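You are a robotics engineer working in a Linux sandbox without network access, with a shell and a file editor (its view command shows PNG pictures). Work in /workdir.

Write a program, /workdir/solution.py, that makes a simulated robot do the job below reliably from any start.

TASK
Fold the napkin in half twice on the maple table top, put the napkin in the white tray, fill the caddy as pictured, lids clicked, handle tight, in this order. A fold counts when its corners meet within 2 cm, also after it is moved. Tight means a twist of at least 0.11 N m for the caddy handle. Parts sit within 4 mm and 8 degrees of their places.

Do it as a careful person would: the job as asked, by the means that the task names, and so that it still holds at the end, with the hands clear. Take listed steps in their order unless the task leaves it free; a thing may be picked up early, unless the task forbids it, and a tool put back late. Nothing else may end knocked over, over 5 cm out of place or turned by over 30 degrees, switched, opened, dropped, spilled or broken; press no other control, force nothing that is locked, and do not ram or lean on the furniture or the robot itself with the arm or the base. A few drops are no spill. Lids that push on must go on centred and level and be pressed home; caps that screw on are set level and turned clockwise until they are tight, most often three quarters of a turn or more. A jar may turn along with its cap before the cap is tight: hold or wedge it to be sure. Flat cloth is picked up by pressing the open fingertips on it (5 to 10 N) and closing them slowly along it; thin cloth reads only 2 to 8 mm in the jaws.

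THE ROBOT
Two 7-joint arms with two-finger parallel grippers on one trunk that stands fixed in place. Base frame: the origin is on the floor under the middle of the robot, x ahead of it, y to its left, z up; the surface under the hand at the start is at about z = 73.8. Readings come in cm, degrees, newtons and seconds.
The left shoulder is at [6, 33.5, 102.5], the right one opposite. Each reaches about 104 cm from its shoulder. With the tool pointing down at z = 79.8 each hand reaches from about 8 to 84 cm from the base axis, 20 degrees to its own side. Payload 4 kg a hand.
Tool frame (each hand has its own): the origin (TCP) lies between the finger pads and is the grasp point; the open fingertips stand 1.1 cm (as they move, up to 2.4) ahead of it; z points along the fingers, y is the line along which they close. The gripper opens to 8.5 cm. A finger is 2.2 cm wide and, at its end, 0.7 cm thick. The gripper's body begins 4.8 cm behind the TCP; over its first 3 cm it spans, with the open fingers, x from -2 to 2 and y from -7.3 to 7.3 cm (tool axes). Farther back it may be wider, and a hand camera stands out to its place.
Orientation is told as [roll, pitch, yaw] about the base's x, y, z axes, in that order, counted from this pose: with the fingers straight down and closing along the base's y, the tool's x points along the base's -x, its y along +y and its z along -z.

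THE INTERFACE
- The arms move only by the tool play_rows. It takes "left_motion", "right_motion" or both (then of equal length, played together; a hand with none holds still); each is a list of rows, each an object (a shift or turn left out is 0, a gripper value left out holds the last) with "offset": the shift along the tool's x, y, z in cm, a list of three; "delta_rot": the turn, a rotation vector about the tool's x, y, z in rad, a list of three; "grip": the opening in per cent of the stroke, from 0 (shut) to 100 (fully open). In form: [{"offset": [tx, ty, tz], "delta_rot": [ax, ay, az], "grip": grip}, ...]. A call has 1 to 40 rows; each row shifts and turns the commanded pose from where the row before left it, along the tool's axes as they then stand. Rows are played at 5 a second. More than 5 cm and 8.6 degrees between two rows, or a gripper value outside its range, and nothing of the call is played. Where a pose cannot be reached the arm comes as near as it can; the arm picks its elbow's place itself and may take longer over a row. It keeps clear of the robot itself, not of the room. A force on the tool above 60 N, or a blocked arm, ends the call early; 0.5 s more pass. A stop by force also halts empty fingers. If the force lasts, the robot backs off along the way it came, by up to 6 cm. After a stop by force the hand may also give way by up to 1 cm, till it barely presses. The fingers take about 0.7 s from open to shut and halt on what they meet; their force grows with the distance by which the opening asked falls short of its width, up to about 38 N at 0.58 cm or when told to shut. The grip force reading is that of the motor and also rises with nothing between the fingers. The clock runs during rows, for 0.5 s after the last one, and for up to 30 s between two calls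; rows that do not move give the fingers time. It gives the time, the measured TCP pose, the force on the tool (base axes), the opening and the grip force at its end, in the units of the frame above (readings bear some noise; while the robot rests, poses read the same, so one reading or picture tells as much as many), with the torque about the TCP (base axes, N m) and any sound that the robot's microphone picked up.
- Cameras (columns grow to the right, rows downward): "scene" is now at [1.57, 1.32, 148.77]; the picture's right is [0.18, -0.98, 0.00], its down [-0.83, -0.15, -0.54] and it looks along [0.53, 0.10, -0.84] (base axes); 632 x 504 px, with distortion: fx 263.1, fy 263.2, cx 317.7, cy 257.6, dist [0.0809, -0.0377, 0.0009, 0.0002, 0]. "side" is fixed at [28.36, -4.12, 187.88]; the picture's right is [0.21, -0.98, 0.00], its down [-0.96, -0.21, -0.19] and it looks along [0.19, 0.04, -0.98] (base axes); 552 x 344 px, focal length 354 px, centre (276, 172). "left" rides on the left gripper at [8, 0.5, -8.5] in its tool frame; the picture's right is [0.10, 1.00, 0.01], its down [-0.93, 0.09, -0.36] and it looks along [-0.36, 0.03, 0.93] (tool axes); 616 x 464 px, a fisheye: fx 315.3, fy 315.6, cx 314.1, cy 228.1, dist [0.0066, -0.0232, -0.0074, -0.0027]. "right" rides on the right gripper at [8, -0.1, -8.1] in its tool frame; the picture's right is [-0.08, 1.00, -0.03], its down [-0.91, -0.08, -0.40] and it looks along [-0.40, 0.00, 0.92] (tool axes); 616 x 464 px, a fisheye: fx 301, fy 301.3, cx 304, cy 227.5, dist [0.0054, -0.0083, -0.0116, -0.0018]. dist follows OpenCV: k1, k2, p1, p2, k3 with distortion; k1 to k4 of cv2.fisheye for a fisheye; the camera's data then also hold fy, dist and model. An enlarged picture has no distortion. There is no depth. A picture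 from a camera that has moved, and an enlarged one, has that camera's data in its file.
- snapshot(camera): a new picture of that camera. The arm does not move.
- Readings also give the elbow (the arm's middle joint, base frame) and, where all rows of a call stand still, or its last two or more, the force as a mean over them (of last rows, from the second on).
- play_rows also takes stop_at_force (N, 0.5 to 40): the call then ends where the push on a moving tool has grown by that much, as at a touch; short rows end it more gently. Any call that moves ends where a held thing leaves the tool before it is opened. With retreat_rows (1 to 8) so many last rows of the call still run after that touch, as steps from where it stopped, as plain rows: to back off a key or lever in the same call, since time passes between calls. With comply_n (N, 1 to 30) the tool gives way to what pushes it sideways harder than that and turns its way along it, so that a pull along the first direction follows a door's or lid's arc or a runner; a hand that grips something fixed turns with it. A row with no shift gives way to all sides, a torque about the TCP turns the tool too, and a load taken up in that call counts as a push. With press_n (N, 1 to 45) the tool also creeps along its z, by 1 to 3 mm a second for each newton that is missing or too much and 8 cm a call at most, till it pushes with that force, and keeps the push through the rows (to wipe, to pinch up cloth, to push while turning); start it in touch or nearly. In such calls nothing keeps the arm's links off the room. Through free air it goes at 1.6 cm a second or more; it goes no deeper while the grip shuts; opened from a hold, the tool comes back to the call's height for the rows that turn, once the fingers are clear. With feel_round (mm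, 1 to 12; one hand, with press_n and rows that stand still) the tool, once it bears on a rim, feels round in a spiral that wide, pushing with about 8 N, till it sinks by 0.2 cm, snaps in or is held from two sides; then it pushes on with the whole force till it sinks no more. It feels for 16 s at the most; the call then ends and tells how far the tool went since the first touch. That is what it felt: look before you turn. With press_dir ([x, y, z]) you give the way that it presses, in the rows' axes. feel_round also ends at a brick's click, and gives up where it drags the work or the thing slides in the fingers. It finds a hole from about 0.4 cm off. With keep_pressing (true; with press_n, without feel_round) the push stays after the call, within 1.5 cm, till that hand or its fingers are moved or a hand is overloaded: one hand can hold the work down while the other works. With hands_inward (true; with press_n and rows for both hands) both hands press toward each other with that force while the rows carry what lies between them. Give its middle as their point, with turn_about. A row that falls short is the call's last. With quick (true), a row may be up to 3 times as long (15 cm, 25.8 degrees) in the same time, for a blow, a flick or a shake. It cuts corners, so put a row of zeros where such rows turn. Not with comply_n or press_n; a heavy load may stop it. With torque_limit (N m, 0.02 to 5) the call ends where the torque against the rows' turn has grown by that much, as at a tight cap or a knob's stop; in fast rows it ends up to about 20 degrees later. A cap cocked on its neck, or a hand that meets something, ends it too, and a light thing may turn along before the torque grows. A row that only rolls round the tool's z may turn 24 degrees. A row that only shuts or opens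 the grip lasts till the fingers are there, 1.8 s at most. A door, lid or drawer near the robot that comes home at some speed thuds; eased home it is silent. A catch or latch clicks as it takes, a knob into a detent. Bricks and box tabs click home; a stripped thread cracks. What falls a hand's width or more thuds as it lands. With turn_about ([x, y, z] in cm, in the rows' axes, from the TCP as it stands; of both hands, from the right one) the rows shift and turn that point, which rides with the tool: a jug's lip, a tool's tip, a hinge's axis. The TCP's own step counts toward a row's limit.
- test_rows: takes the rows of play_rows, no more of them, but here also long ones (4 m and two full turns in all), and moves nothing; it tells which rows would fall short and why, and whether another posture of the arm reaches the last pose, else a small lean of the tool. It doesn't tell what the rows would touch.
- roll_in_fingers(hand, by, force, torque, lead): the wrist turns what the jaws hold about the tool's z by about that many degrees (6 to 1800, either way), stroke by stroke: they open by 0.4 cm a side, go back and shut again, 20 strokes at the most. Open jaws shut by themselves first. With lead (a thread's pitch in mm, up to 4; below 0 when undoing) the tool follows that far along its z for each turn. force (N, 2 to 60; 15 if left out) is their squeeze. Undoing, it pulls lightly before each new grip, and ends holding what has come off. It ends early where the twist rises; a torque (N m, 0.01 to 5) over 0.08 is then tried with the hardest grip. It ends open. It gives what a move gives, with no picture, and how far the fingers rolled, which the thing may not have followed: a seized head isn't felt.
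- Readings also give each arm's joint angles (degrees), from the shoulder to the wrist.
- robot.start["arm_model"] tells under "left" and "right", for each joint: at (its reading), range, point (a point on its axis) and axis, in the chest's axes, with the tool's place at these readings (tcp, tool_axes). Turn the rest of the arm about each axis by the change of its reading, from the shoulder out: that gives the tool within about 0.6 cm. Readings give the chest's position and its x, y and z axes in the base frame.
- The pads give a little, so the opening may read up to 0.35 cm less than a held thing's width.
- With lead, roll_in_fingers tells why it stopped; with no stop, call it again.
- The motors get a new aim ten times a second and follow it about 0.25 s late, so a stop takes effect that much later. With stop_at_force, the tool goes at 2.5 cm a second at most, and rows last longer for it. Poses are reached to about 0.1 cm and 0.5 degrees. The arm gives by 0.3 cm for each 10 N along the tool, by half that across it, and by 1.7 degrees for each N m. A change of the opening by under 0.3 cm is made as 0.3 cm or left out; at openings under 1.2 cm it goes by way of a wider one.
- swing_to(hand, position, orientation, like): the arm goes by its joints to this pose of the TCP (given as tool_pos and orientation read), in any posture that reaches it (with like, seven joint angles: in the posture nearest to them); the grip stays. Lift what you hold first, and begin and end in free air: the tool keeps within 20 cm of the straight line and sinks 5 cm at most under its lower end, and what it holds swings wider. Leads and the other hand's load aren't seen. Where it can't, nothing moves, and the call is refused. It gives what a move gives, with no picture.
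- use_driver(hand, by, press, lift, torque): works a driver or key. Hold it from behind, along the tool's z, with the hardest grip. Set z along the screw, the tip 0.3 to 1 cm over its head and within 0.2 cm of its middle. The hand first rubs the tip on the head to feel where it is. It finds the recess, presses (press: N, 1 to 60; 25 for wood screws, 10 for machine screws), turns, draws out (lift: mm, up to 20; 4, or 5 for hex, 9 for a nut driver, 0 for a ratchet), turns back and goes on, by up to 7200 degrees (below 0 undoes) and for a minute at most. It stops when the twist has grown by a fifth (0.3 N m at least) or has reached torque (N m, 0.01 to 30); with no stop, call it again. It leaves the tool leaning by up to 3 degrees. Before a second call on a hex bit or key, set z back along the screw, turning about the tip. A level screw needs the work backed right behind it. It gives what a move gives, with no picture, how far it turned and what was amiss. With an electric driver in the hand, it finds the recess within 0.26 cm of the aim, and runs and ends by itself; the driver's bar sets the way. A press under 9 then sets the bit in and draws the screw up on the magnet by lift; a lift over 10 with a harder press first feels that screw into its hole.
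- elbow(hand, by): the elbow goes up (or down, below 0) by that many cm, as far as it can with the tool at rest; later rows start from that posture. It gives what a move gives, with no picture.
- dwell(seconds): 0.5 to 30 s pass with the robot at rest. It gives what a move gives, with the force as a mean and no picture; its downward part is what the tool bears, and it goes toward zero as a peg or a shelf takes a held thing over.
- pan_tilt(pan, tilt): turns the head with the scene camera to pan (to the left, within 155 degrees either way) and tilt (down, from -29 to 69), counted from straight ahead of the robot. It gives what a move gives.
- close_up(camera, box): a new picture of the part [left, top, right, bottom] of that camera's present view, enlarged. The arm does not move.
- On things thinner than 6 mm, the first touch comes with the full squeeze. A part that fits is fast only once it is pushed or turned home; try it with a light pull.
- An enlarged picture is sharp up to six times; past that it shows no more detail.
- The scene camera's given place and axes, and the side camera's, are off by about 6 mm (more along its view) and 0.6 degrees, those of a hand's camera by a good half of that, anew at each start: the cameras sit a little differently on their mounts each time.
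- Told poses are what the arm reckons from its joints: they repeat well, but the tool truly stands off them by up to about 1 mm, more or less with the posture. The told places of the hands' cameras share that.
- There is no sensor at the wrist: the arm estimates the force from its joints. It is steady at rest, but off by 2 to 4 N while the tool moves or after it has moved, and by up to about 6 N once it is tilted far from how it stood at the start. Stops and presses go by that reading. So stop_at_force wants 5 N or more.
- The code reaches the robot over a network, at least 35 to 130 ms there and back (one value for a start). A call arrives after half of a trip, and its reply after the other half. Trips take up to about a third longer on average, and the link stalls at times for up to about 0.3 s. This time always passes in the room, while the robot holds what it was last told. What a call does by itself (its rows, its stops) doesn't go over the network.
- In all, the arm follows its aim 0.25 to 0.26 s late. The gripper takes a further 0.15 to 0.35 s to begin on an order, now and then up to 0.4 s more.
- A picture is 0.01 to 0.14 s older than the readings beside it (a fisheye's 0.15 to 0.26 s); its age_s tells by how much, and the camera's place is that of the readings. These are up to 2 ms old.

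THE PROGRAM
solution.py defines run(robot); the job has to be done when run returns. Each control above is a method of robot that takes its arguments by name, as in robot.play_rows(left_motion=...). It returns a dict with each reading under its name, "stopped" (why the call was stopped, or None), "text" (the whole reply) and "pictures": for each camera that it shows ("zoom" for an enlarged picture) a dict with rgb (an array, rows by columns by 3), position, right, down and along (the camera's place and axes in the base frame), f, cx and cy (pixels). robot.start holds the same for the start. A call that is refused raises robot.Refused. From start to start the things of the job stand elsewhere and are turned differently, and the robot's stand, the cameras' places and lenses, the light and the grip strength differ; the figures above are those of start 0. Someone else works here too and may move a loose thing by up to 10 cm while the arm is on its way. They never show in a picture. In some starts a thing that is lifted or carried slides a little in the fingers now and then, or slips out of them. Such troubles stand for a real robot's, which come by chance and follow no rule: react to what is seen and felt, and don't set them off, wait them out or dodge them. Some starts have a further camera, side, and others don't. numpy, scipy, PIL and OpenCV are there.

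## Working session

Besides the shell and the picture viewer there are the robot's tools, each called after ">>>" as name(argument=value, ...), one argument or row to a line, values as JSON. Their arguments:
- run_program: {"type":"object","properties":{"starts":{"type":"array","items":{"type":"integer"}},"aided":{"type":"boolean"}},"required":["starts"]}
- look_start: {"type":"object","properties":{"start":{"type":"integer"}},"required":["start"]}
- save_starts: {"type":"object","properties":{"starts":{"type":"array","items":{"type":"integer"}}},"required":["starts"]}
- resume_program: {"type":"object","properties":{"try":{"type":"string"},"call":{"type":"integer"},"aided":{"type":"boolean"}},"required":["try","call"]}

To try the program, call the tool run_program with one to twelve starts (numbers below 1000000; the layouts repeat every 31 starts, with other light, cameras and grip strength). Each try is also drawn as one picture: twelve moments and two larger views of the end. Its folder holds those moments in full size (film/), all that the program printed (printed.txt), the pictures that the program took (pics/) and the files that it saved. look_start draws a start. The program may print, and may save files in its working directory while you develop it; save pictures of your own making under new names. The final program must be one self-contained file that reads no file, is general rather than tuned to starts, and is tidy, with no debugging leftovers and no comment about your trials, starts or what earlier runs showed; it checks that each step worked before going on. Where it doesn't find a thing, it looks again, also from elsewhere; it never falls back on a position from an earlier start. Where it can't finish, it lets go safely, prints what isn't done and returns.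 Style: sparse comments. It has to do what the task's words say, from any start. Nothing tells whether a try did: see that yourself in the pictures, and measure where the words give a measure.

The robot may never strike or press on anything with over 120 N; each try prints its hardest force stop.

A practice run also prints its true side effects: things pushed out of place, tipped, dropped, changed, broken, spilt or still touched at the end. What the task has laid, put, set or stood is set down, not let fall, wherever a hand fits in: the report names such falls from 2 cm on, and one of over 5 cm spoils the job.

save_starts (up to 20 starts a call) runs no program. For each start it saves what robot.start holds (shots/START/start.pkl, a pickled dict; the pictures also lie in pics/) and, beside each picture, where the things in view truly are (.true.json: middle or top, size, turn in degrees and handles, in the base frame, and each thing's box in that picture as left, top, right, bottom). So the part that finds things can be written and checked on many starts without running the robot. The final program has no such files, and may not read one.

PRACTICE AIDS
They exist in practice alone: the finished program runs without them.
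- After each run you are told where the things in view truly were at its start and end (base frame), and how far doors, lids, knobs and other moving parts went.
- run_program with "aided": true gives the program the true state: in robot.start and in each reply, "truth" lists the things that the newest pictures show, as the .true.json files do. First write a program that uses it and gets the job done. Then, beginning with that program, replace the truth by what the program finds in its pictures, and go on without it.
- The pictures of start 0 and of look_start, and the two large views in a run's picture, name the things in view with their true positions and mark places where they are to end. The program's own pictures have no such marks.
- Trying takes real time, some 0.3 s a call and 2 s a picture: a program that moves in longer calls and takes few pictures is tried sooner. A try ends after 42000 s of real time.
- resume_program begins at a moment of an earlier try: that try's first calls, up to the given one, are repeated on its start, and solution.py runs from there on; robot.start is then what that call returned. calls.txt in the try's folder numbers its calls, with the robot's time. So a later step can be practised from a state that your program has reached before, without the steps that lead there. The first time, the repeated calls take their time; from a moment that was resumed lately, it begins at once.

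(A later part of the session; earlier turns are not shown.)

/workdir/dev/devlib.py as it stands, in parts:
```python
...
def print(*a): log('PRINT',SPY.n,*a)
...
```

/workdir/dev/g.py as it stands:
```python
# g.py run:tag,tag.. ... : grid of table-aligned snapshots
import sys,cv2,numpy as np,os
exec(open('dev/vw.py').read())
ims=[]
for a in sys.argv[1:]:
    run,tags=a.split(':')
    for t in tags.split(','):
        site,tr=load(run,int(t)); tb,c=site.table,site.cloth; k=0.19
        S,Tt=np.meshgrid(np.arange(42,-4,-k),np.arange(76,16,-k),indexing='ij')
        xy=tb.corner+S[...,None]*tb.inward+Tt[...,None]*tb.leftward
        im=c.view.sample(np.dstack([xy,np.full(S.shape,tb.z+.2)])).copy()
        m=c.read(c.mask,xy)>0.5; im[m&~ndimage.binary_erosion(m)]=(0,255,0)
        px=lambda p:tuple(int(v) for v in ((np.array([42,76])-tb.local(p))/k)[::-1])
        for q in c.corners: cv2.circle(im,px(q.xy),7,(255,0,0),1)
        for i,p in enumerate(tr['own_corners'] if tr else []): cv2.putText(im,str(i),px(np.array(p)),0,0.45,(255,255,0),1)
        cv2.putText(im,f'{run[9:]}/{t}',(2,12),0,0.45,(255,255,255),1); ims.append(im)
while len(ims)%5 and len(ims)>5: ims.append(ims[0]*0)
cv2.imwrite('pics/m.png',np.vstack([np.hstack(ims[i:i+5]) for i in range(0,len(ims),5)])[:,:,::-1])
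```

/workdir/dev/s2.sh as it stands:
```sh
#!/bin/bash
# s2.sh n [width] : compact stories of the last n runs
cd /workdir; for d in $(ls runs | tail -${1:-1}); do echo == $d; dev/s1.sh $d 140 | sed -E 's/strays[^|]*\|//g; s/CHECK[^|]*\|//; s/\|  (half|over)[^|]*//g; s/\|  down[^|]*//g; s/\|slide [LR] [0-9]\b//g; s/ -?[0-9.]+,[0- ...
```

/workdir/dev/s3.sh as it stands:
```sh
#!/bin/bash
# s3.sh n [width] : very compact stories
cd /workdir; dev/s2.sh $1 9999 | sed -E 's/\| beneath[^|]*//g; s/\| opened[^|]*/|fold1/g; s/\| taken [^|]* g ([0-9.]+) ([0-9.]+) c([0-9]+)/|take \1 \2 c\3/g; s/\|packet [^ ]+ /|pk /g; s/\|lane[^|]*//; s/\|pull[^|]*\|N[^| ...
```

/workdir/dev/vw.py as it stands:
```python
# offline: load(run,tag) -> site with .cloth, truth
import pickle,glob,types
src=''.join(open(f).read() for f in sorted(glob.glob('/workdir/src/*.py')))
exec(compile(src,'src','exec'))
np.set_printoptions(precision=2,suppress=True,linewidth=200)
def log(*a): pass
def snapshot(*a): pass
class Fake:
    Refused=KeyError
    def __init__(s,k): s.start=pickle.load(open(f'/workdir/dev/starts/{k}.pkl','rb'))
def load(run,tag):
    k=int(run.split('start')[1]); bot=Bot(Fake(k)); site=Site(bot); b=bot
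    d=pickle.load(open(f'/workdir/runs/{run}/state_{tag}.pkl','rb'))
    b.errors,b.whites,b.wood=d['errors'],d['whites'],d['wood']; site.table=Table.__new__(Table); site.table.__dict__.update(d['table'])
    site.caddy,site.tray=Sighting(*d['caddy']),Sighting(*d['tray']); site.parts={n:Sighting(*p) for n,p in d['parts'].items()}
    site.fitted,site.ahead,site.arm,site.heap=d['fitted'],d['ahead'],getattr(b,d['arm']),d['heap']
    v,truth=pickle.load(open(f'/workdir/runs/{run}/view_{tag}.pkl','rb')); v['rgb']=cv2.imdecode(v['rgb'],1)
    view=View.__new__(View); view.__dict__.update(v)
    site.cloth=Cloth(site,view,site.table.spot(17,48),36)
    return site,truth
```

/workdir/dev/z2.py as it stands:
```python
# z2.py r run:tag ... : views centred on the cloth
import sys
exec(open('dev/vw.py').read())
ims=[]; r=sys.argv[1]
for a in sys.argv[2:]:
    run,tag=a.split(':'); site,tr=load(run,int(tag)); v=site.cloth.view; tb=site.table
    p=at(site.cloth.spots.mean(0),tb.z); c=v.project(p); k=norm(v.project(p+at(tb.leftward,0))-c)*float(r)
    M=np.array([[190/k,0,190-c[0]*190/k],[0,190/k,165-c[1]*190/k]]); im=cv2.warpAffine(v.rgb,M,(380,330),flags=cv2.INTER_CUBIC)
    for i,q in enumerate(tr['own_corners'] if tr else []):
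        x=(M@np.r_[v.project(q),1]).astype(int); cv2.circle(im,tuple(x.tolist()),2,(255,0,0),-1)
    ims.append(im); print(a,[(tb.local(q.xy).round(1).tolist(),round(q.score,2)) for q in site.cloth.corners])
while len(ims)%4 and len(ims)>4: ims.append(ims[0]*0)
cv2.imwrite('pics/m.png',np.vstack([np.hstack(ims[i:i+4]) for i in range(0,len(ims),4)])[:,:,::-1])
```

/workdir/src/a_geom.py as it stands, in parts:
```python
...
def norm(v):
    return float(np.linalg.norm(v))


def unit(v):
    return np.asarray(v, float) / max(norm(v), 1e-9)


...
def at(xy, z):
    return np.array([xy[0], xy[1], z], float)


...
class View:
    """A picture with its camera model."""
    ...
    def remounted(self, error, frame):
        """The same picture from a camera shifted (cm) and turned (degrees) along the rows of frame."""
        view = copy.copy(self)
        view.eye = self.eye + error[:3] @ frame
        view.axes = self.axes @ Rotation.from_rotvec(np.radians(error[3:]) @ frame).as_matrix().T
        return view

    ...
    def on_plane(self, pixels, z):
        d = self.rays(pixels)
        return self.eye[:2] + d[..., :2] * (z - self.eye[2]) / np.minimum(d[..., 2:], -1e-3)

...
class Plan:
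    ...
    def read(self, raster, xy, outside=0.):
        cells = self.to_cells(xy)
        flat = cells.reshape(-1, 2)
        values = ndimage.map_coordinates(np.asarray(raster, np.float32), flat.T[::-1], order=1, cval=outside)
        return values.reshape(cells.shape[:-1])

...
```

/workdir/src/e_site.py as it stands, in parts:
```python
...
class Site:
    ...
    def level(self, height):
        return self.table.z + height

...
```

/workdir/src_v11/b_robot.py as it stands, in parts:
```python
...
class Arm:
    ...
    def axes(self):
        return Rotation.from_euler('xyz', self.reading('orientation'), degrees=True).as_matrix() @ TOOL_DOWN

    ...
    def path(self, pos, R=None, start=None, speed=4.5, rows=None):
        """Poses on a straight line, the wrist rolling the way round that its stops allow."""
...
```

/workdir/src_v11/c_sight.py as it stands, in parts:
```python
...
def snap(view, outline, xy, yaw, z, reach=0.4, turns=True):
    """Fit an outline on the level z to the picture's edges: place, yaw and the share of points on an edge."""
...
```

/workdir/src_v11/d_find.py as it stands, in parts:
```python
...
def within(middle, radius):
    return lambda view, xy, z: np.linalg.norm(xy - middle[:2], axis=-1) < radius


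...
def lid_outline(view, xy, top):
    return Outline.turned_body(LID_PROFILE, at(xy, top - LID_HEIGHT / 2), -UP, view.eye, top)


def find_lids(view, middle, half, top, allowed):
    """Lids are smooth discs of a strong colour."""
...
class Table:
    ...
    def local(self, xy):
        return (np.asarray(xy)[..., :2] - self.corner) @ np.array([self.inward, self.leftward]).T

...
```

View /workdir/pics/m.png

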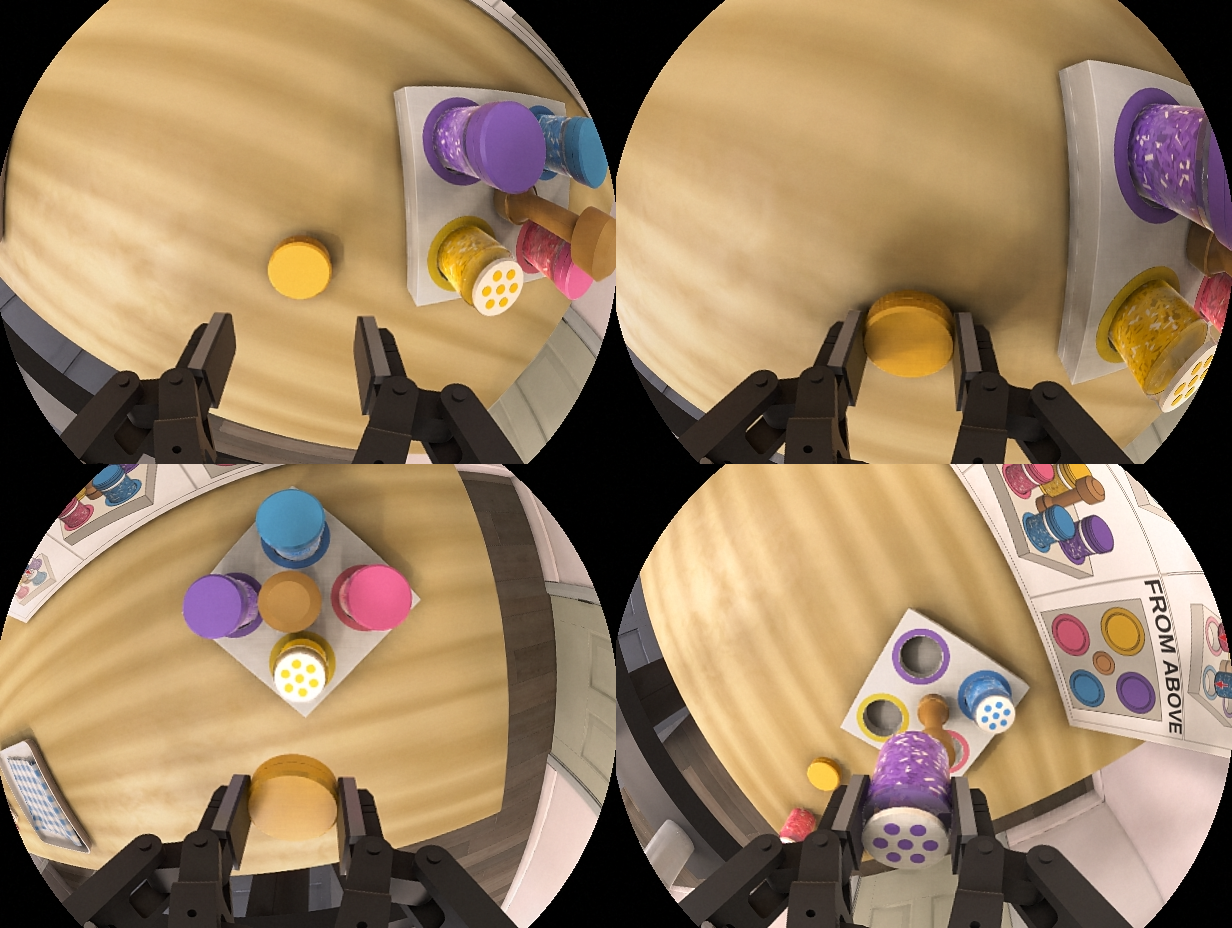

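```bash
cd /workdir && sed -n 60,165p src/c_sight.py; sed -n 140,256p src/d_find.py
```

```text
    def circle(radius, count=48):
        normals = np.exp(2j * np.pi * np.arange(count) / count)
        return Outline(radius * normals, normals)

    @staticmethod
    def square(half, corner, count=24):
        side = half + 1j * np.linspace(corner - half, half - corner, count)
        return Outline(np.outer(1j ** np.arange(4), side).ravel(), np.repeat(1j ** np.arange(4), count))

    @staticmethod
    def turned_body(profile, middle, axis, eye, z, count=72, cell=0.02):
        """The shadow that a body of revolution casts from the eye on the level z, about its middle."""
        across = unit(np.cross(axis, middle - eye + 1e-3))
        rim = Outline.circle(1., 32).points
        rim = np.outer(rim.real, across) + np.outer(rim.imag, np.cross(axis, across))
        rings = np.array([middle + s * axis + r * rim for s, r in profile]) - eye
        rings = eye[:2] + rings[..., :2] * (z - eye[2]) / rings[..., 2:] - middle[:2]
        origin = rings.min((0, 1)) - 0.2
        cells = np.round((rings - origin) / cell).astype(np.int32)
        mask = np.zeros(cells.max((0, 1))[::-1] + 5, np.uint8)
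        for pair in zip(cells, cells[1:]):
            cv2.fillConvexPoly(mask, cv2.convexHull(np.vstack(pair)), 1)
        line = cv2.findContours(mask, cv2.RETR_EXTERNAL, cv2.CHAIN_APPROX_NONE)[0][0][:, 0] * cell + origin
        line = ndimage.gaussian_filter1d(line, 2, axis=0, mode='wrap') @ [1, 1j]
        normals = 1j * (np.roll(line, -2) - np.roll(line, 2))
        keep = np.linspace(0, len(line), count, endpoint=False).astype(int)
        return Outline(line[keep], normals[keep] / np.abs(normals[keep]))


def lifted(points, z):
    return np.stack([points.real, points.imag, np.full(points.shape, z)], -1)


def snap(view, outline, xy, yaw, z, reach=0.4, turns=True):
    """Fit an outline on the level z to the picture's edges: place, yaw and the share of points on an edge."""
    pose = np.array([xy[0], xy[1], yaw, 0.])
    step = np.clip(0.4 * norm(at(xy, z) - view.eye) / view.focal[0], 0.015, 0.1)
    for span in (reach, reach, reach / 2, reach / 3, reach / 3):
        shape = outline.placed(pose[:2], pose[2], pose[3])
        n = int(max(span / step, 4))
        offsets = np.arange(-n - 6, n + 7) * step
        strips = [view.sample(lifted(shape.points[:, None] + shape.normals[:, None] * (offsets + 2j * step * k), z))
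                  for k in (-1, 0, 1)]
        slope = np.linalg.norm(ndimage.gaussian_filter1d(np.mean(strips, 0), 1.7, axis=1, order=1), axis=2)
        slope = slope[:, 5:-5]
        before, here, after = slope[:, :-2], slope[:, 1:-1], slope[:, 2:]
        offsets = offsets[6:-6]
        worth = np.sqrt(here) * ((here >= before) & (here >= after)) * (1 - 0.4 * np.abs(offsets) / offsets[-1])
        pick = np.arange(len(here)), worth.argmax(1)
        bend = np.minimum(before[pick] - 2 * here[pick] + after[pick], -1e-6)
        miss = offsets[pick[1]] + step * np.clip((before[pick] - after[pick]) / (2 * bend), -1, 1)
        clear = np.clip(worth[pick] ** 2 / 1.5 - 0.5, 0, 1)
        lever = np.radians(1) * (np.conj(shape.points - complex(*pose[:2])) * shape.normals).imag * turns
        effect = np.c_[shape.normals.real, shape.normals.imag, lever, np.ones(len(miss))]
        change = np.zeros(4)
        for _ in range(4):
            weight = clear / (1 + ((miss - effect @ change) / max(span / 3, step)) ** 2)
            stiff = np.array([0.01, 0.01, 1e-5, 0.1 * len(miss)])
            change = np.linalg.solve((effect.T * weight) @ effect + np.diag(stiff),
                                     (effect.T * weight) @ miss - stiff * [0, 0, 0, pose[3]])
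        pose += change
    return pose[:2], pose[2], float(np.mean(clear / (1 + ((miss - effect @ change) / max(0.05, 1.6 * step)) ** 4)))


class Photo(Plan):
    """A picture laid out on a level plane."""

    def __init__(self, view, middle, half, z, cell=0.08, floor=0.3):
        super().__init__(middle, half, cell)
        self.rgb = view.sample(self.points(z))
        soft = cv2.GaussianBlur(self.rgb.astype(np.float32), (0, 0), 0.9)
        self.tint = tint(soft) - view.white
        logs = np.log(soft + 25)
        gx, gy = (cv2.Scharr(logs, cv2.CV_32F, *order) / (32 * cell) for order in ((1, 0), (0, 1)))
        power = (gx * gx + gy * gy).sum(2)
        self.busy = power / (power + floor ** 2)
        self.edges = ((gx + 1j * gy) ** 2).sum(2) / (power + floor ** 2)

    def match(self, outline):
        """How well the outline, centred on each cell, runs along edges: 1 at best."""
        return sum(self.gather(part(self.edges), outline.points, part(outline.normals ** 2))
                   for part in (np.real, np.imag))

    def gather(self, raster, offsets, weights=1.):
        """The raster's weighted mean at these offsets from each cell."""
        cells = np.round(np.ravel(offsets) / self.cell)
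        n = int(max(np.abs(cells.real).max(), np.abs(cells.imag).max()))
        kernel = np.zeros((2 * n + 1, 2 * n + 1), np.float32)
        np.add.at(kernel, (cells.imag.astype(int) + n, cells.real.astype(int) + n), weights / len(cells))
        return cv2.filter2D(raster.astype(np.float32), -1, kernel, borderType=cv2.BORDER_CONSTANT)

    def mean(self, raster, radius):
        kernel = self.disc(radius).astype(np.float32)
        return cv2.filter2D(raster.astype(np.float32), -1, kernel / kernel.sum())

    def peaks(self, score, least, count, apart=2.):
        score, found = score.astype(np.float32), []
        while len(found) < count:
            _, best, _, cell = cv2.minMaxLoc(score)
            if best < least:
                break
            found.append((self.to_xy(cell), cell[::-1], best))
            cv2.circle(score, cell, int(apart / self.cell), -9, -1)
        return found
        return max(np.median(view.sample(at(filling.xy - back * way(yaw), z) + arch).min(1)) for back in (3.3, 3.45, 3.6))

    yaw = max(filling.yaw, filling.yaw + 180, key=paleness)
    return filling._replace(xy=filling.xy - 0.6 * way(yaw), yaw=yaw)


def find_upright_handle(view, middle, radius, top):
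    z = top - HANDLE_LENGTH / 2

    def outline(xy):
        return Outline.turned_body(HANDLE_PROFILE, at(xy, z), -UP, view.eye, z, 110)

    photo = Photo(view, middle, radius + 9, z, floor=0.2)
    wooden = photo.mean(is_warm(photo.tint), 0.6) > 0.8
    for xy, _, quality in photo.peaks(photo.match(outline(middle)) * wooden * within(middle, radius)(view, photo.xy, z), 0.2, 1):
        for reach in (0.4, 0.2):
            xy, _, share = snap(view, outline(xy), xy, 0, z, reach, turns=False)
        if quality + share > 0.7:
            return Sighting(xy, 0., (quality + share) / 2)
    return None


def has_hole(view, point):
    photo = Photo(view, point, 2, point[2], 0.05)
    light = photo.rgb.mean(2)
    around = np.min([photo.gather(light, 0.7 * np.exp(1j * np.radians(a + np.arange(0, 60, 10)))) for a in range(0, 360, 60)], 0)
    darkness = (photo.mean(light, 0.15) / (around + 1))[np.linalg.norm(photo.xy - point[:2], axis=2) < 0.5].min()
    log('hole', darkness)  # DEV
    return darkness < 0.8


def is_hollow(view, xy, top):
    """An upturned lid is shaded just inside its rim."""
    light = [view.sample(lifted(Outline.circle(radius).placed(xy).points, top)).mean(1) for radius in (1.3, 1.65, 1.78)]
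    log('hollow %.2f' % np.median(light[0] / (np.maximum(*light[1:]) + 1))) if np.median(light[0] / (np.maximum(*light[1:]) + 1)) < 0.93 else 0  # DEV
    return np.median(light[0] / (np.maximum(*light[1:]) + 1)) < 0.84


def find_tray(view, middle, half, top, allowed):
    photo = Photo(view, middle, half, top, 0.25)
    pale = photo.mean((np.abs(photo.tint) < 0.12) & (photo.rgb.min(2) > 60), 8.)
    turned = np.array([photo.match(TRAY.placed(yaw=yaw)) for yaw in range(0, 90, 2)])
    for xy, cell, _ in photo.peaks(turned.max(0) * (0.3 + 0.7 * pale) * allowed(view, photo.xy, top), 0.15, 1):
        xy, yaw, share = snap(view, TRAY, xy, 2 * turned.argmax(0)[cell], top, 0.4)
        return Sighting(xy, yaw, share)
    return None


TABLE_DEPTH, TABLE_THICKNESS = 67., 2.5
BOARD_HALF, BOARD_HEIGHT, BOARD_SLOPE, BOARD_FOOT = 21., 26.5, 0.5, 19.5


class Table:
    """The table top with the leaflets on it. Its own axes run inward from the front edge and left from the end."""

    def __init__(self, view, z):
        self.z = z
        photo = Photo(view, view.on_plane(view.centre, z), 90, z, 0.4)
        warm = (photo.rgb.max(2) > 70) & is_warm(photo.tint)
        self.wood = np.median(photo.tint[warm].real) + 1j * np.median(photo.tint[warm].imag)
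        wooden = (self.woodiness(photo.tint) > 0.55) & (photo.rgb.max(2) > 0.45 * np.median(photo.rgb[warm].max(1)))
        labels, count = ndimage.label(cv2.morphologyEx(wooden.astype(np.uint8), cv2.MORPH_OPEN, photo.disc(1.2)))
        top = labels == 1 + np.argmax(ndimage.sum(wooden, labels, np.arange(count) + 1))
        self._find_edges(view, photo.xy[top & ~ndimage.binary_erosion(top)])
        self._find_boards(photo, wooden)

    def woodiness(self, shade):
        return (shade * np.conj(self.wood)).real / abs(self.wood) ** 2

    def _find_edges(self, view, border):
        def support(yaw):
            depths = border @ way(yaw)
            counts, bins = np.histogram(depths, np.arange(5, np.median(depths), 0.8))
            return counts.max(), yaw, bins[counts.argmax()] + 0.4

        _, yaw, depth = max(support(yaw) for yaw in heading(view.axes[2]) + np.arange(-35, 35, 0.25))
        line = border[np.abs(border @ way(yaw) - depth) < 0.8]
        self.yaw = yaw - np.degrees(np.polyfit(line @ way(yaw + 90), line @ way(yaw), 1)[0])
        self.inward, self.leftward = way(self.yaw), way(self.yaw + 90)
        underside = view.on_plane(view.project(at(line.mean(0), self.z)), self.z - TABLE_THICKNESS)
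        depths, sides = (border - underside) @ self.inward, border @ self.leftward
        ends = [sides[np.abs(depths - d) < 1].min() for d in range(4, 40, 2) if np.any(np.abs(depths - d) < 1)]
        self.corner = (underside @ self.inward) * self.inward + np.median(ends) * self.leftward

    def _find_boards(self, photo, wooden):
        paper = (np.abs(photo.tint) < 0.15) & (photo.rgb.min(2) > 50)
        along = 1j * np.arange(-BOARD_HALF, BOARD_HALF, 0.4)
        ends = np.r_[along[:8], along[-8:]]
        yaws = self.yaw + np.arange(-40, 41, 2)
        scores = []
        for spin in np.exp(1j * np.radians(yaws)):
            behind = photo.gather(paper, np.add.outer(np.r_[along, ends, ends], [0.4, 1.2, 2.]) * spin)
            before = photo.gather(wooden, np.add.outer(along, [-0.6, -1.4]) * spin)
            beside = photo.gather(wooden, (ends * 1.17 + 1) * spin)
            scores.append(behind * (0.7 * before + 0.3 * beside))
        depth = self.local(photo.xy)[..., 0]
        score = np.max(scores, 0) * (depth > 25) * (depth < TABLE_DEPTH - 8)
        self.boards = [(xy, yaws[np.argmax(scores, 0)[cell]]) for xy, cell, _ in photo.peaks(score, 0.55, 2, 35)]

    def local(self, xy):
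        return (np.asarray(xy)[..., :2] - self.corner) @ np.array([self.inward, self.leftward]).T

    def spot(self, depth, side):
        return self.corner + depth * self.inward + side * self.leftward

    def in_view(self, view, xy, z, overhang=1.):
        """Which places lie over the table and are not hidden by a leaflet."""
        depth, side = np.moveaxis(self.local(xy), -1, 0)
        seen = (depth > -overhang) & (depth < TABLE_DEPTH) & (side > -1.5)
        for foot, yaw in self.boards:
            normal = at(way(yaw), -BOARD_SLOPE)
            behind = (xy - foot) @ normal[:2] + (z - self.z) * normal[2]
            share = behind / (behind - (view.eye - at(foot, self.z)) @ normal + 1e-9)
            across = (xy + (view.eye[:2] - xy) * share[..., None] - foot) @ way(yaw + 90)
            height = z + (view.eye[2] - z) * share - self.z
            seen &= ~((share > 0) & (share < 1) & (np.abs(across) < BOARD_HALF) & (height < BOARD_HEIGHT))
        return seen
```

```bash
cd /workdir && dev/s3.sh 8 2600 | grep -E '^116_start(1|12|19|22)\b' -A0; python3 dev/g.py 116_start12:0,1,2,3,4,5,6,7,8,9,10,11,12,13,14,15,16,17,18,19
```

```text
Traceback (most recent call last):
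  File "/workdir/dev/g.py", line 8, in <module>
    site,tr=load(run,int(t)); tb,c=site.table,site.cloth; k=0.19
            ~~~~^^^^^^^^^^^^
  File "<string>", line 13, in load
FileNotFoundError: [Errno 2] No such file or directory: '/workdir/runs/116_start12/state_19.pkl'
```

View /workdir/pics/m.png

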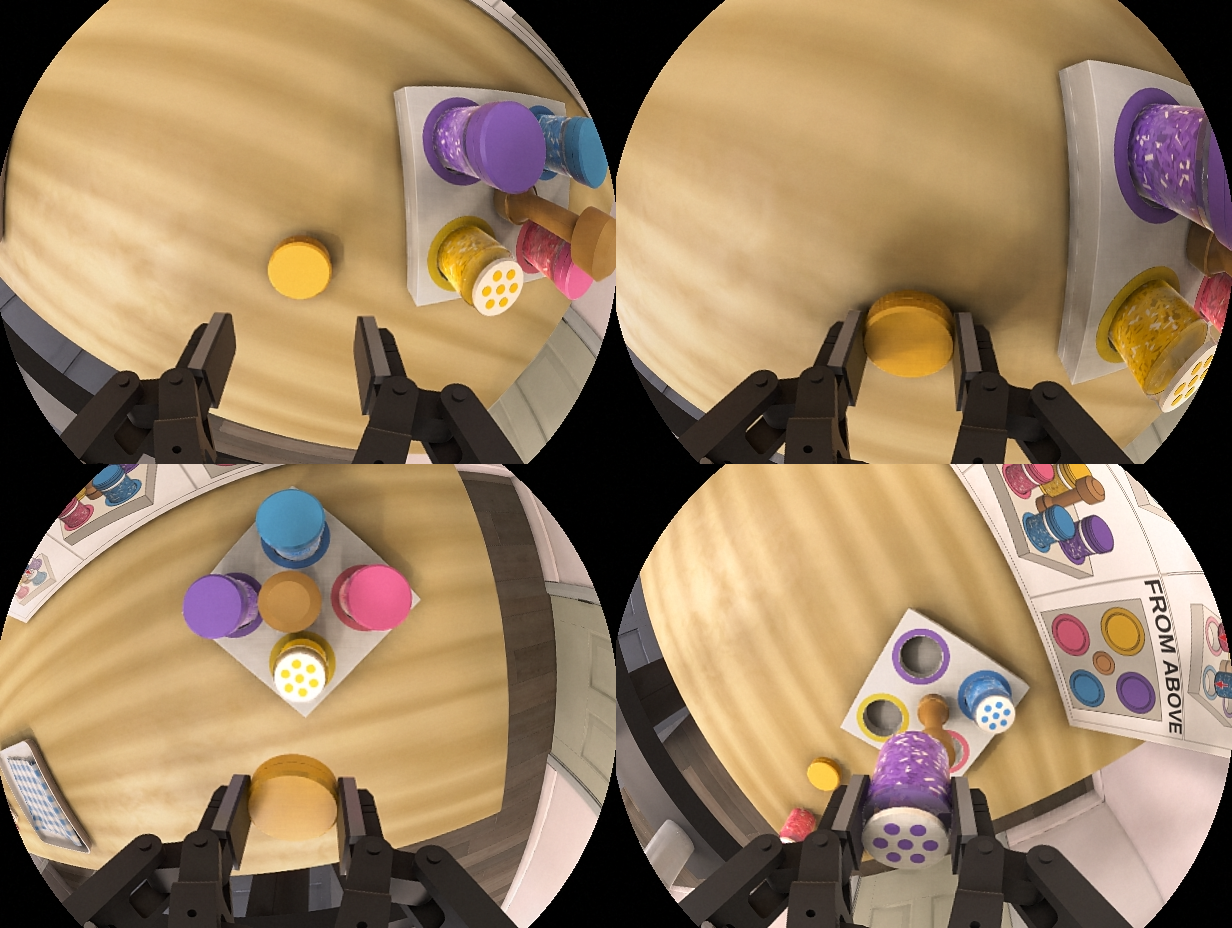

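```bash
cd /workdir && cat > /tmp/q.py <<'E'
exec(open('dev/vw.py').read())
import json
site,_=load('116_start26',16); b=site.bot
def pic(n):
    d=json.load(open(f'runs/116_start26/pics/{n}_right.json')); d['rgb']=cv2.imread(f'runs/116_start26/pics/{n}_right.png')[:,:,::-1]
    v=View(d); v=v.remounted(b.errors['right'],v.axes); v.white,v.wood=b.whites['right'],b.wood; return v
for a,c in ((661,663),(636,638),(536,538),(499,501),(481,483)):
    v=pic(a); z=site.level(1.4); xy=v.on_plane([295,340],z)
    s=find_lids(v,xy,5,z,within(xy,2))
    if not s: print(a,'none'); continue
    s=s[0]; rel=v.axes@(at(s.xy,z)-v.eye); w=pic(c); m=w.eye+rel@w.axes
    for off in (0,0.3,0.6,1.):
        g=m[:2]+off*unit(w.axes[1,:2])
        p,_,share=snap(w,lid_outline(w,g,m[2]),g,0,m[2],0.4,turns=False); print(a,off,p-m[:2],round(share,2),end=' | ')
    print()
E
python3 /tmp/q.py; dev/s3.sh 8 2600 | cut -c1-60; python3 dev/g.py 116_start12:0,1,2,3,4,5,6,7,8,9,10,11,12,13,14,15,16,17,18
```

```text
661 0 [-0.01 -0.  ] 0.73 | 661 0.3 [-0.04  0.  ] 0.7 | 661 0.6 [-0.44  0.21] 0.37 | 661 1.0 [-1.02  0.42] 0.45 | 
636 0 [-0.02 -0.01] 0.75 | 636 0.3 [-0.04  0.  ] 0.74 | 636 0.6 [-0.06 -0.  ] 0.75 | 636 1.0 [-1.02  0.43] 0.46 | 
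536 0 [-0.01  0.  ] 0.78 | 536 0.3 [-0.03  0.01] 0.75 | 536 0.6 [-0.44  0.22] 0.34 | 536 1.0 [-1.03  0.44] 0.49 | 
499 0 [0. 0.] 0.9 | 499 0.3 [ 0.   -0.02] 0.89 | 499 0.6 [-0.19 -0.76] 0.52 | 499 1.0 [-0.2  -0.92] 0.43 | 
481 0 [-0.01 -0.01] 0.83 | 481 0.3 [-0.03 -0.  ] 0.84 | 481 0.6 [-0.34  0.15] 0.4 | 481 1.0 [-1.08  0.23] 0.44 | 
== 116_start0
N0 0.29|Tu L 62 51|To L 34 166|L0.2 1:.31 2:.3|R0.2|str 40.9
== 116_start1
N0 0.24|Tu L 52 73|To L 40 146|R0.71 1:.31 2:.28 3:.24|L0.2|
== 116_start12
N0 0.23|Tu L 53 93|To L 47 183|L0.68 1:.19|R0.77|str 25.5/3.
== 116_start19
N0 0.22|Tu L 53 45|To L 49 126|parts 8 311|R0.6 1:.25 2:.28|
== 116_start22
N0 0.19|Tu R 31 66|To L 53 270|L0.39 1:.17|R0.23|carried L,0
== 116_start26
N0 0.23|Tu L 52 53|To L 46 150|R0.49 1:.3|L0.2|str 33.8/1.8 
== 116_start29
N0 0.21|Tu L 72 85|To L 62 230|L0.44 1:.28 2:.26|R0.24|str 3
== 116_start7
N0 0.23|Tu L 71 60|To L 31 188|L0.74 1:.35 2:.36 3:.26|R0.55
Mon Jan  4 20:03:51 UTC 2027
```

View /workdir/pics/m.png

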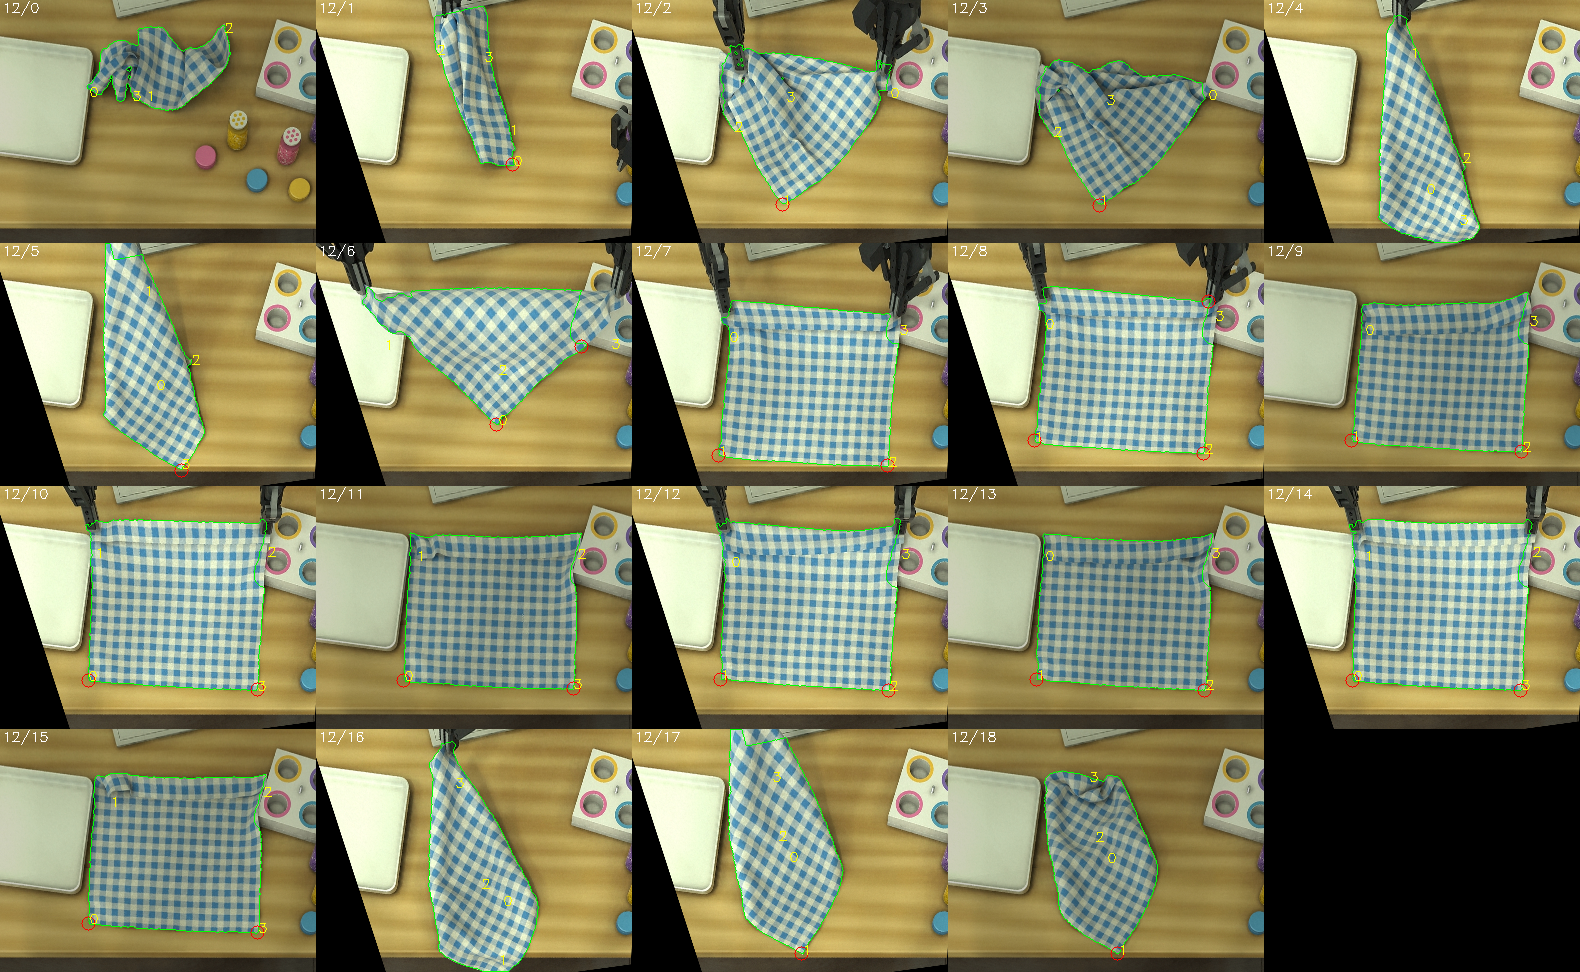

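```bash
cd /workdir && grep -v '^  #' runs/116_start12/log.txt | sed -n '/NAP 9 /,/NAP 15 /p' | cut -c1-200; grep -h lengths runs/11[0-6]_*/log.txt | grep -v '\[\]' | cut -c1-80 | awk '{print $2,$3,$4,$5,$6}' | tr '\n' ';'; cat dev/l.sh
```

```text
NAP 9 call 183 0.8
pinched 14 [('left', [8.0, 58.0], 0.2), ('right', [6.0, 27.9], 0.53)]
stretched 29.3 -> 30.4 pull 1.0 4
NAP 10 call 198 0.82
lengths [24.73 26.74] span 30.4 side [ 17.9  -14.32]
NAP 11 call 212 0.84
pinched 16 [('left', [8.5, 58.2], 0.15), ('right', [7.1, 27.8], 0.68)]
stretched 29.9 -> 31.5 pull 1.0 5
NAP 12 call 228 0.82
lengths [24.45 26.74] span 31.5 side [ 17.72 -14.32]
NAP 13 call 242 0.85
pinched 16 [('left', [8.8, 58.2], 0.15), ('right', [6.8, 27.7], 0.59)]
stretched 30.1 -> 31.4 pull 0.7 5
NAP 14 call 258 0.83
lengths [24.74 26.59] span 31.4 side [ 17.75 -14.34]
NAP 15 call 272 0.85
[26.46 26.48] span 31.2 side;[26.35 26.4 ] span 31.3;[26.29 26.64] span 31.8 side;[26.14 26.93] span 31.3 side;[26.58 26.54] span 31.4 side;[26.66 26.47] span 31.4 side;[26.36 26.48] span 31.5 side;[25.79 26.1 ] span 31.0;[26.29 26.66] span 30.7 side;[26.29 26.49] span 31.4 side;[26.08 26.25] span 31.5 side;[25.79 26.51] span 31.5 side;[26.16 26.77] span 31.3 side;[26.64 26.89] span 31.2 side;[24.5 26.61] span 30.6 side;[26.42 26.43] span 30.8 side;[24.73 26.74] span 30.4 side;[24.45 26.74] span 31.5 side;[24.74 26.59] span 31.4 side;[25.61 26.55] span 31.4 side;[26.28 26.15] span 30.9 side;[26.98 26.52] span 31.6 side;[26.35 26.27] span 31.3 side;#!/bin/bash
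# l.sh run from to : log lines without pictures
cd /workdir; d=${1:-$(ls runs | tail -1)}; [ "$d" = . ] && d=$(ls runs | tail -1)
awk -v a=${2:-0} -v b=${3:-99999} '/^  #/{n=substr($1,2)+0} n>=a&&n<=b' runs/$d/log.txt | grep -v -E "snapshot|close_up" | sed -E 's/play_rows //; s/ r[0-9.]+ / /; s/, /,/g; s/^ +//' | cut -c1-${4:-230}
```

```bash
cd /workdir && dev/l.sh 116_start12 212 229 330; python3 dev/z2.py 22 116_start12:11 116_start12:12 116_start12:13
```

```text
NAP 11 call 212 0.84
#213  t446.3 L [40.2,32.92,85.83] [0.3,-0.3,92.1] F[-0.2,-1.2,0.8] g4.67 j[-5,22,-6,121,4,38,84] 
#214  t450.6 R [42.74,-3.53,85.87] [-0.1,-0.2,-86.1] F[-1.0,-0.3,1.1] g4.67 j[9,44,-49,96,38,58,22] 
#215  t451.8 L [40.42,29.86,82.91] [-0.1,0.1,91.7] F[0.7,0.6,1.0] g4.67 j[0,26,-6,123,5,32,78] R [42.23,-0.49,82.91] [0.1,0.2,-86.1] F[0.2,0.1,0.4] g4.67 j[14,48,-46,95,40,56,19] 
#216  t453.2 L [40.5,29.96,77.47] [0.0,0.2,92.2] F[0.6,-0.5,1.5] g4.67 j[1,34,-5,125,7,22,76] R [42.28,-0.59,77.41] [-0.1,0.1,-86.1] F[0.7,0.2,1.3] g4.67 j[16,53,-43,97,45,50,15] 
#217 {'press_n': 14} t456.6 L [42.76,29.96,77.33] [-0.3,0.1,92.0] F[-3.0,0.1,12.2] g0.15 j[1,35,-5,121,7,24,77] R [44.6,-0.16,77.34] [-0.1,0.1,-85.8] F[-4.4,-0.1,13.9] g0.68 j[16,54,-43,92,45,52,19] 
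pinched 16 [('left',[8.5,58.2],0.15),('right',[7.1,27.8],0.68)]
#218  t458.2 L [42.93,29.84,80.71] [-0.3,0.0,92.1] F[1.8,-0.6,0.1] g0.15 j[0,30,-6,120,6,30,77] R [44.69,-0.18,80.52] [-0.3,0.0,-85.8] F[-1.1,1.0,1.8] g0.2 j[15,52,-45,91,42,56,21] 
#219  t461.7 L [40.18,28.14,111.16] [0.0,0.0,94.5] F[-0.3,-0.5,-0.3] g0.15 j[-1,5,-10,90,1,86,77] R [43.22,-1.73,111.18] [0.2,-0.2,-83.3] F[-0.2,0.1,0.3] g0.2 j[12,33,-56,62,27,97,37] 
#220  t462.5 L [40.14,28.49,111.16] [0.0,0.0,94.6] F[0.4,-0.8,0.5] g0.15 j[-2,5,-10,90,1,86,77] 
#221  t463.3 L [40.07,28.8,111.13] [0.0,0.0,94.5] F[-0.6,-0.1,0.3] g0.15 j[-2,4,-10,90,1,86,78] 
#222  t464.1 L [40.03,29.07,111.14] [0.0,0.0,94.5] F[1.5,-1.3,1.2] g0.15 j[-2,4,-10,90,1,86,78] 
#223  t464.9 L [40.0,29.35,111.17] [0.0,0.0,94.5] F[1.2,-1.2,0.0] g0.15 j[-3,4,-9,90,1,86,79] 
#224  t465.8 L [40.02,29.64,111.14] [0.0,0.1,94.7] F[1.1,-1.3,0.1] g0.15 j[-3,4,-9,90,1,86,79] 
stretched 29.9 -> 31.5 pull 1.0 5
#225  t467.6 L [27.0,27.36,111.19] [-0.2,0.1,94.9] F[1.3,-0.8,-0.8] g0.15 j[-1,-14,-11,106,-3,88,76] R [30.59,-3.89,111.22] [-0.2,0.3,-83.3] F[1.4,0.9,0.3] g0.2 j[4,18,-63,83,16,89,30] 
#226  t470.7 L [27.89,27.55,82.09] [15.5,0.4,94.9] F[1.1,-2.1,0.7] g0.15 j[0,26,-10,131,0,39,75] R [30.44,-3.84,82.22] [-0.2,0.0,-82.8] F[-0.4,1.6,0.4] g0.2 j[18,38,-45,116,40,43,9] 
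#227  t476.4 L [62.7,31.2,81.53] [23.6,0.5,94.9] F[1.8,-0.4,1.0] g0.15 j[-1,68,-6,39,2,97,83] R [65.18,0.0,81.69] [-2.2,0.1,-82.9] F[-1.1,1.5,0.2] g0.2 j[18,70,-42,37,39,83,55] 
NAP 12 call 228 0.82
lengths [24.45 26.74] span 31.5 side [ 17.72 -14.32]
#229  t478.4 L [62.71,31.38,80.19] [25.5,0.9,94.9] F[1.5,-2.5,1.5] g0.15 j[-2,71,-6,35,2,100,84] R [65.2,-0.02,80.74] [-2.2,0.1,-82.9] F[-0.6,0.1,0.3] g0.2 j[18,71,-42,38,39,82,55] 
116_start12:11 [([3.5, 27.0], 0.91), ([5.0, 59.4], 0.9)]
116_start12:12 [([3.1, 27.2], 0.91), ([5.3, 59.2], 0.85)]
116_start12:13 [([3.1, 27.2], 0.91), ([5.3, 59.2], 0.85)]
```

View /workdir/pics/m.png

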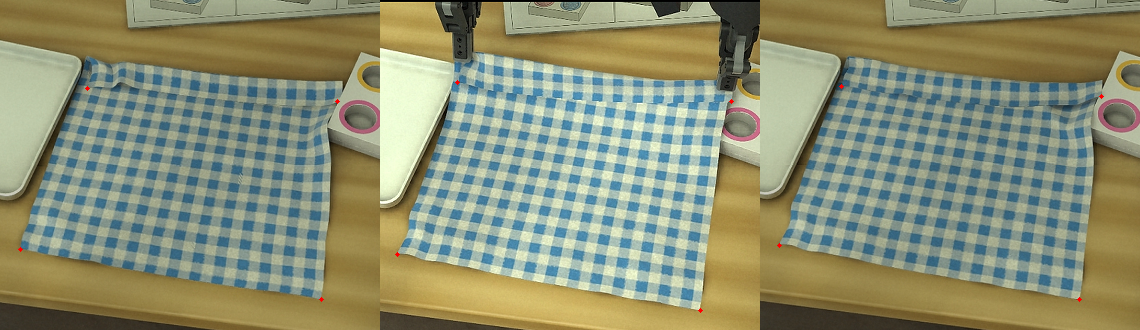

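```bash
cd /workdir && cat > /tmp/q.py <<'E'
exec(open('dev/vw.py').read())
import os
for run in sorted(glob.glob('runs/11[0-6]_*')):
    L=[l for l in open(run+'/log.txt') if not l.startswith('  #')]
    for i,l in enumerate(L):
        if l.startswith('lengths') and '[]' not in l:
            naps=[int(x.split()[1]) for x in L[:i] if x.startswith('NAP ')]
            j=max(k for k in range(i) if L[k].startswith('pinched'))
            before=[int(x.split()[1]) for x in L[:j] if x.startswith('NAP ')][-1]
            if not os.path.exists(f'{run}/view_{before}.pkl'): continue
            site,tr=load(run[5:],before); tb=site.table; c=tb.local(np.array(tr['own_corners']))
            pin=eval(L[j][L[j].index('['):])
            out=[]
            for nm,p,g in pin:
                k=np.linalg.norm(c-p,axis=1).argmin(); out.append('%s d%.2f g%.2f'%(nm[0],norm(c[k]-p),g))
            print(run[5:],*out,l[8:32].strip())
E
python3 /tmp/q.py
```

```text
113_start10 l d3.38 g0.56 r d3.91 g0.20 [26.46 26.48] span 31.2
113_start14 l d3.75 g0.64 r d3.55 g0.56 [26.35 26.4 ] span 31.3
113_start14 l d3.64 g0.48 r d3.72 g0.71 [26.29 26.64] span 31.8
113_start17 l d3.52 g0.55 r d3.90 g0.65 [26.14 26.93] span 31.3
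113_start3 l d3.40 g0.52 r d3.69 g0.56 [26.58 26.54] span 31.4
113_start3 l d3.70 g0.64 r d3.68 g0.52 [26.66 26.47] span 31.4
113_start3 l d3.65 g0.20 r d3.64 g0.44 [26.36 26.48] span 31.5
114_start10 l d3.64 g0.59 r d3.89 g0.23 [25.79 26.1 ] span 31.0
114_start14 l d3.57 g0.60 r d3.81 g0.52 [26.29 26.66] span 30.7
114_start3 l d3.97 g0.60 r d3.33 g0.60 [26.29 26.49] span 31.4
115_start10 l d3.65 g0.65 r d3.86 g0.72 [26.08 26.25] span 31.5
115_start14 l d3.77 g0.60 r d3.59 g0.28 [25.79 26.51] span 31.5
115_start5 l d3.68 g0.45 r d3.37 g0.56 [26.16 26.77] span 31.3
115_start8 l d3.90 g0.73 r d3.42 g0.59 [26.64 26.89] span 31.2
116_start0 l d4.01 g0.20 r d3.35 g0.29 [24.5  26.61] span 30.6
116_start0 l d4.01 g0.43 r d3.64 g0.23 [26.42 26.43] span 30.8
116_start12 l d3.86 g0.20 r d3.78 g0.53 [24.73 26.74] span 30.4
116_start12 l d3.65 g0.15 r d3.72 g0.68 [24.45 26.74] span 31.5
116_start12 l d3.76 g0.15 r d3.60 g0.59 [24.74 26.59] span 31.4
116_start26 l d3.46 g0.20 r d3.80 g0.56 [25.61 26.55] span 31.4
116_start26 l d3.48 g0.43 r d3.48 g0.20 [26.28 26.15] span 30.9
116_start29 l d3.44 g0.56 r d3.92 g0.20 [26.98 26.52] span 31.6
116_start7 l d3.78 g0.47 r d3.54 g0.51 [26.35 26.27] span 31.3
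```

```bash
cd /workdir && dev/s3.sh 8 2600 | grep -A1 -E '_start1$'; ls runs/116_start1/state* | wc -l; python3 dev/g.py 116_start1:$(seq -s, 0 $(( $(ls runs/116_start1/state* | wc -l) - 1 )))
```

```text
== 116_start1
N0 0.24|Tu L 52 73|To L 40 146|R0.71 1:.31 2:.28 3:.24|L0.2|str 41.0/1.1 4:.21|L0.68|str 31.0/3.4 5:.3|L1.04|str 40.8/2.9 6:.19 7:.27|R0.2 8:.5 9:.47 10:.53|R0.2 11:.41 12:.36|L0.65|str 38.0/3.8 13:.34|R0.2|str 26.5/2.8 14:.61 15:.65|L0.83|str 26.7/1.9 16:.67 17:.71|R0.2 18:.27 19:.26|L0.53|str 32.7/4.0 20:.35|L0.2|str 28.0/3.2 21:.66 22:.66 23:.72|NAPKIN FAILED the napkin does not lie folded in the tray|
24
```

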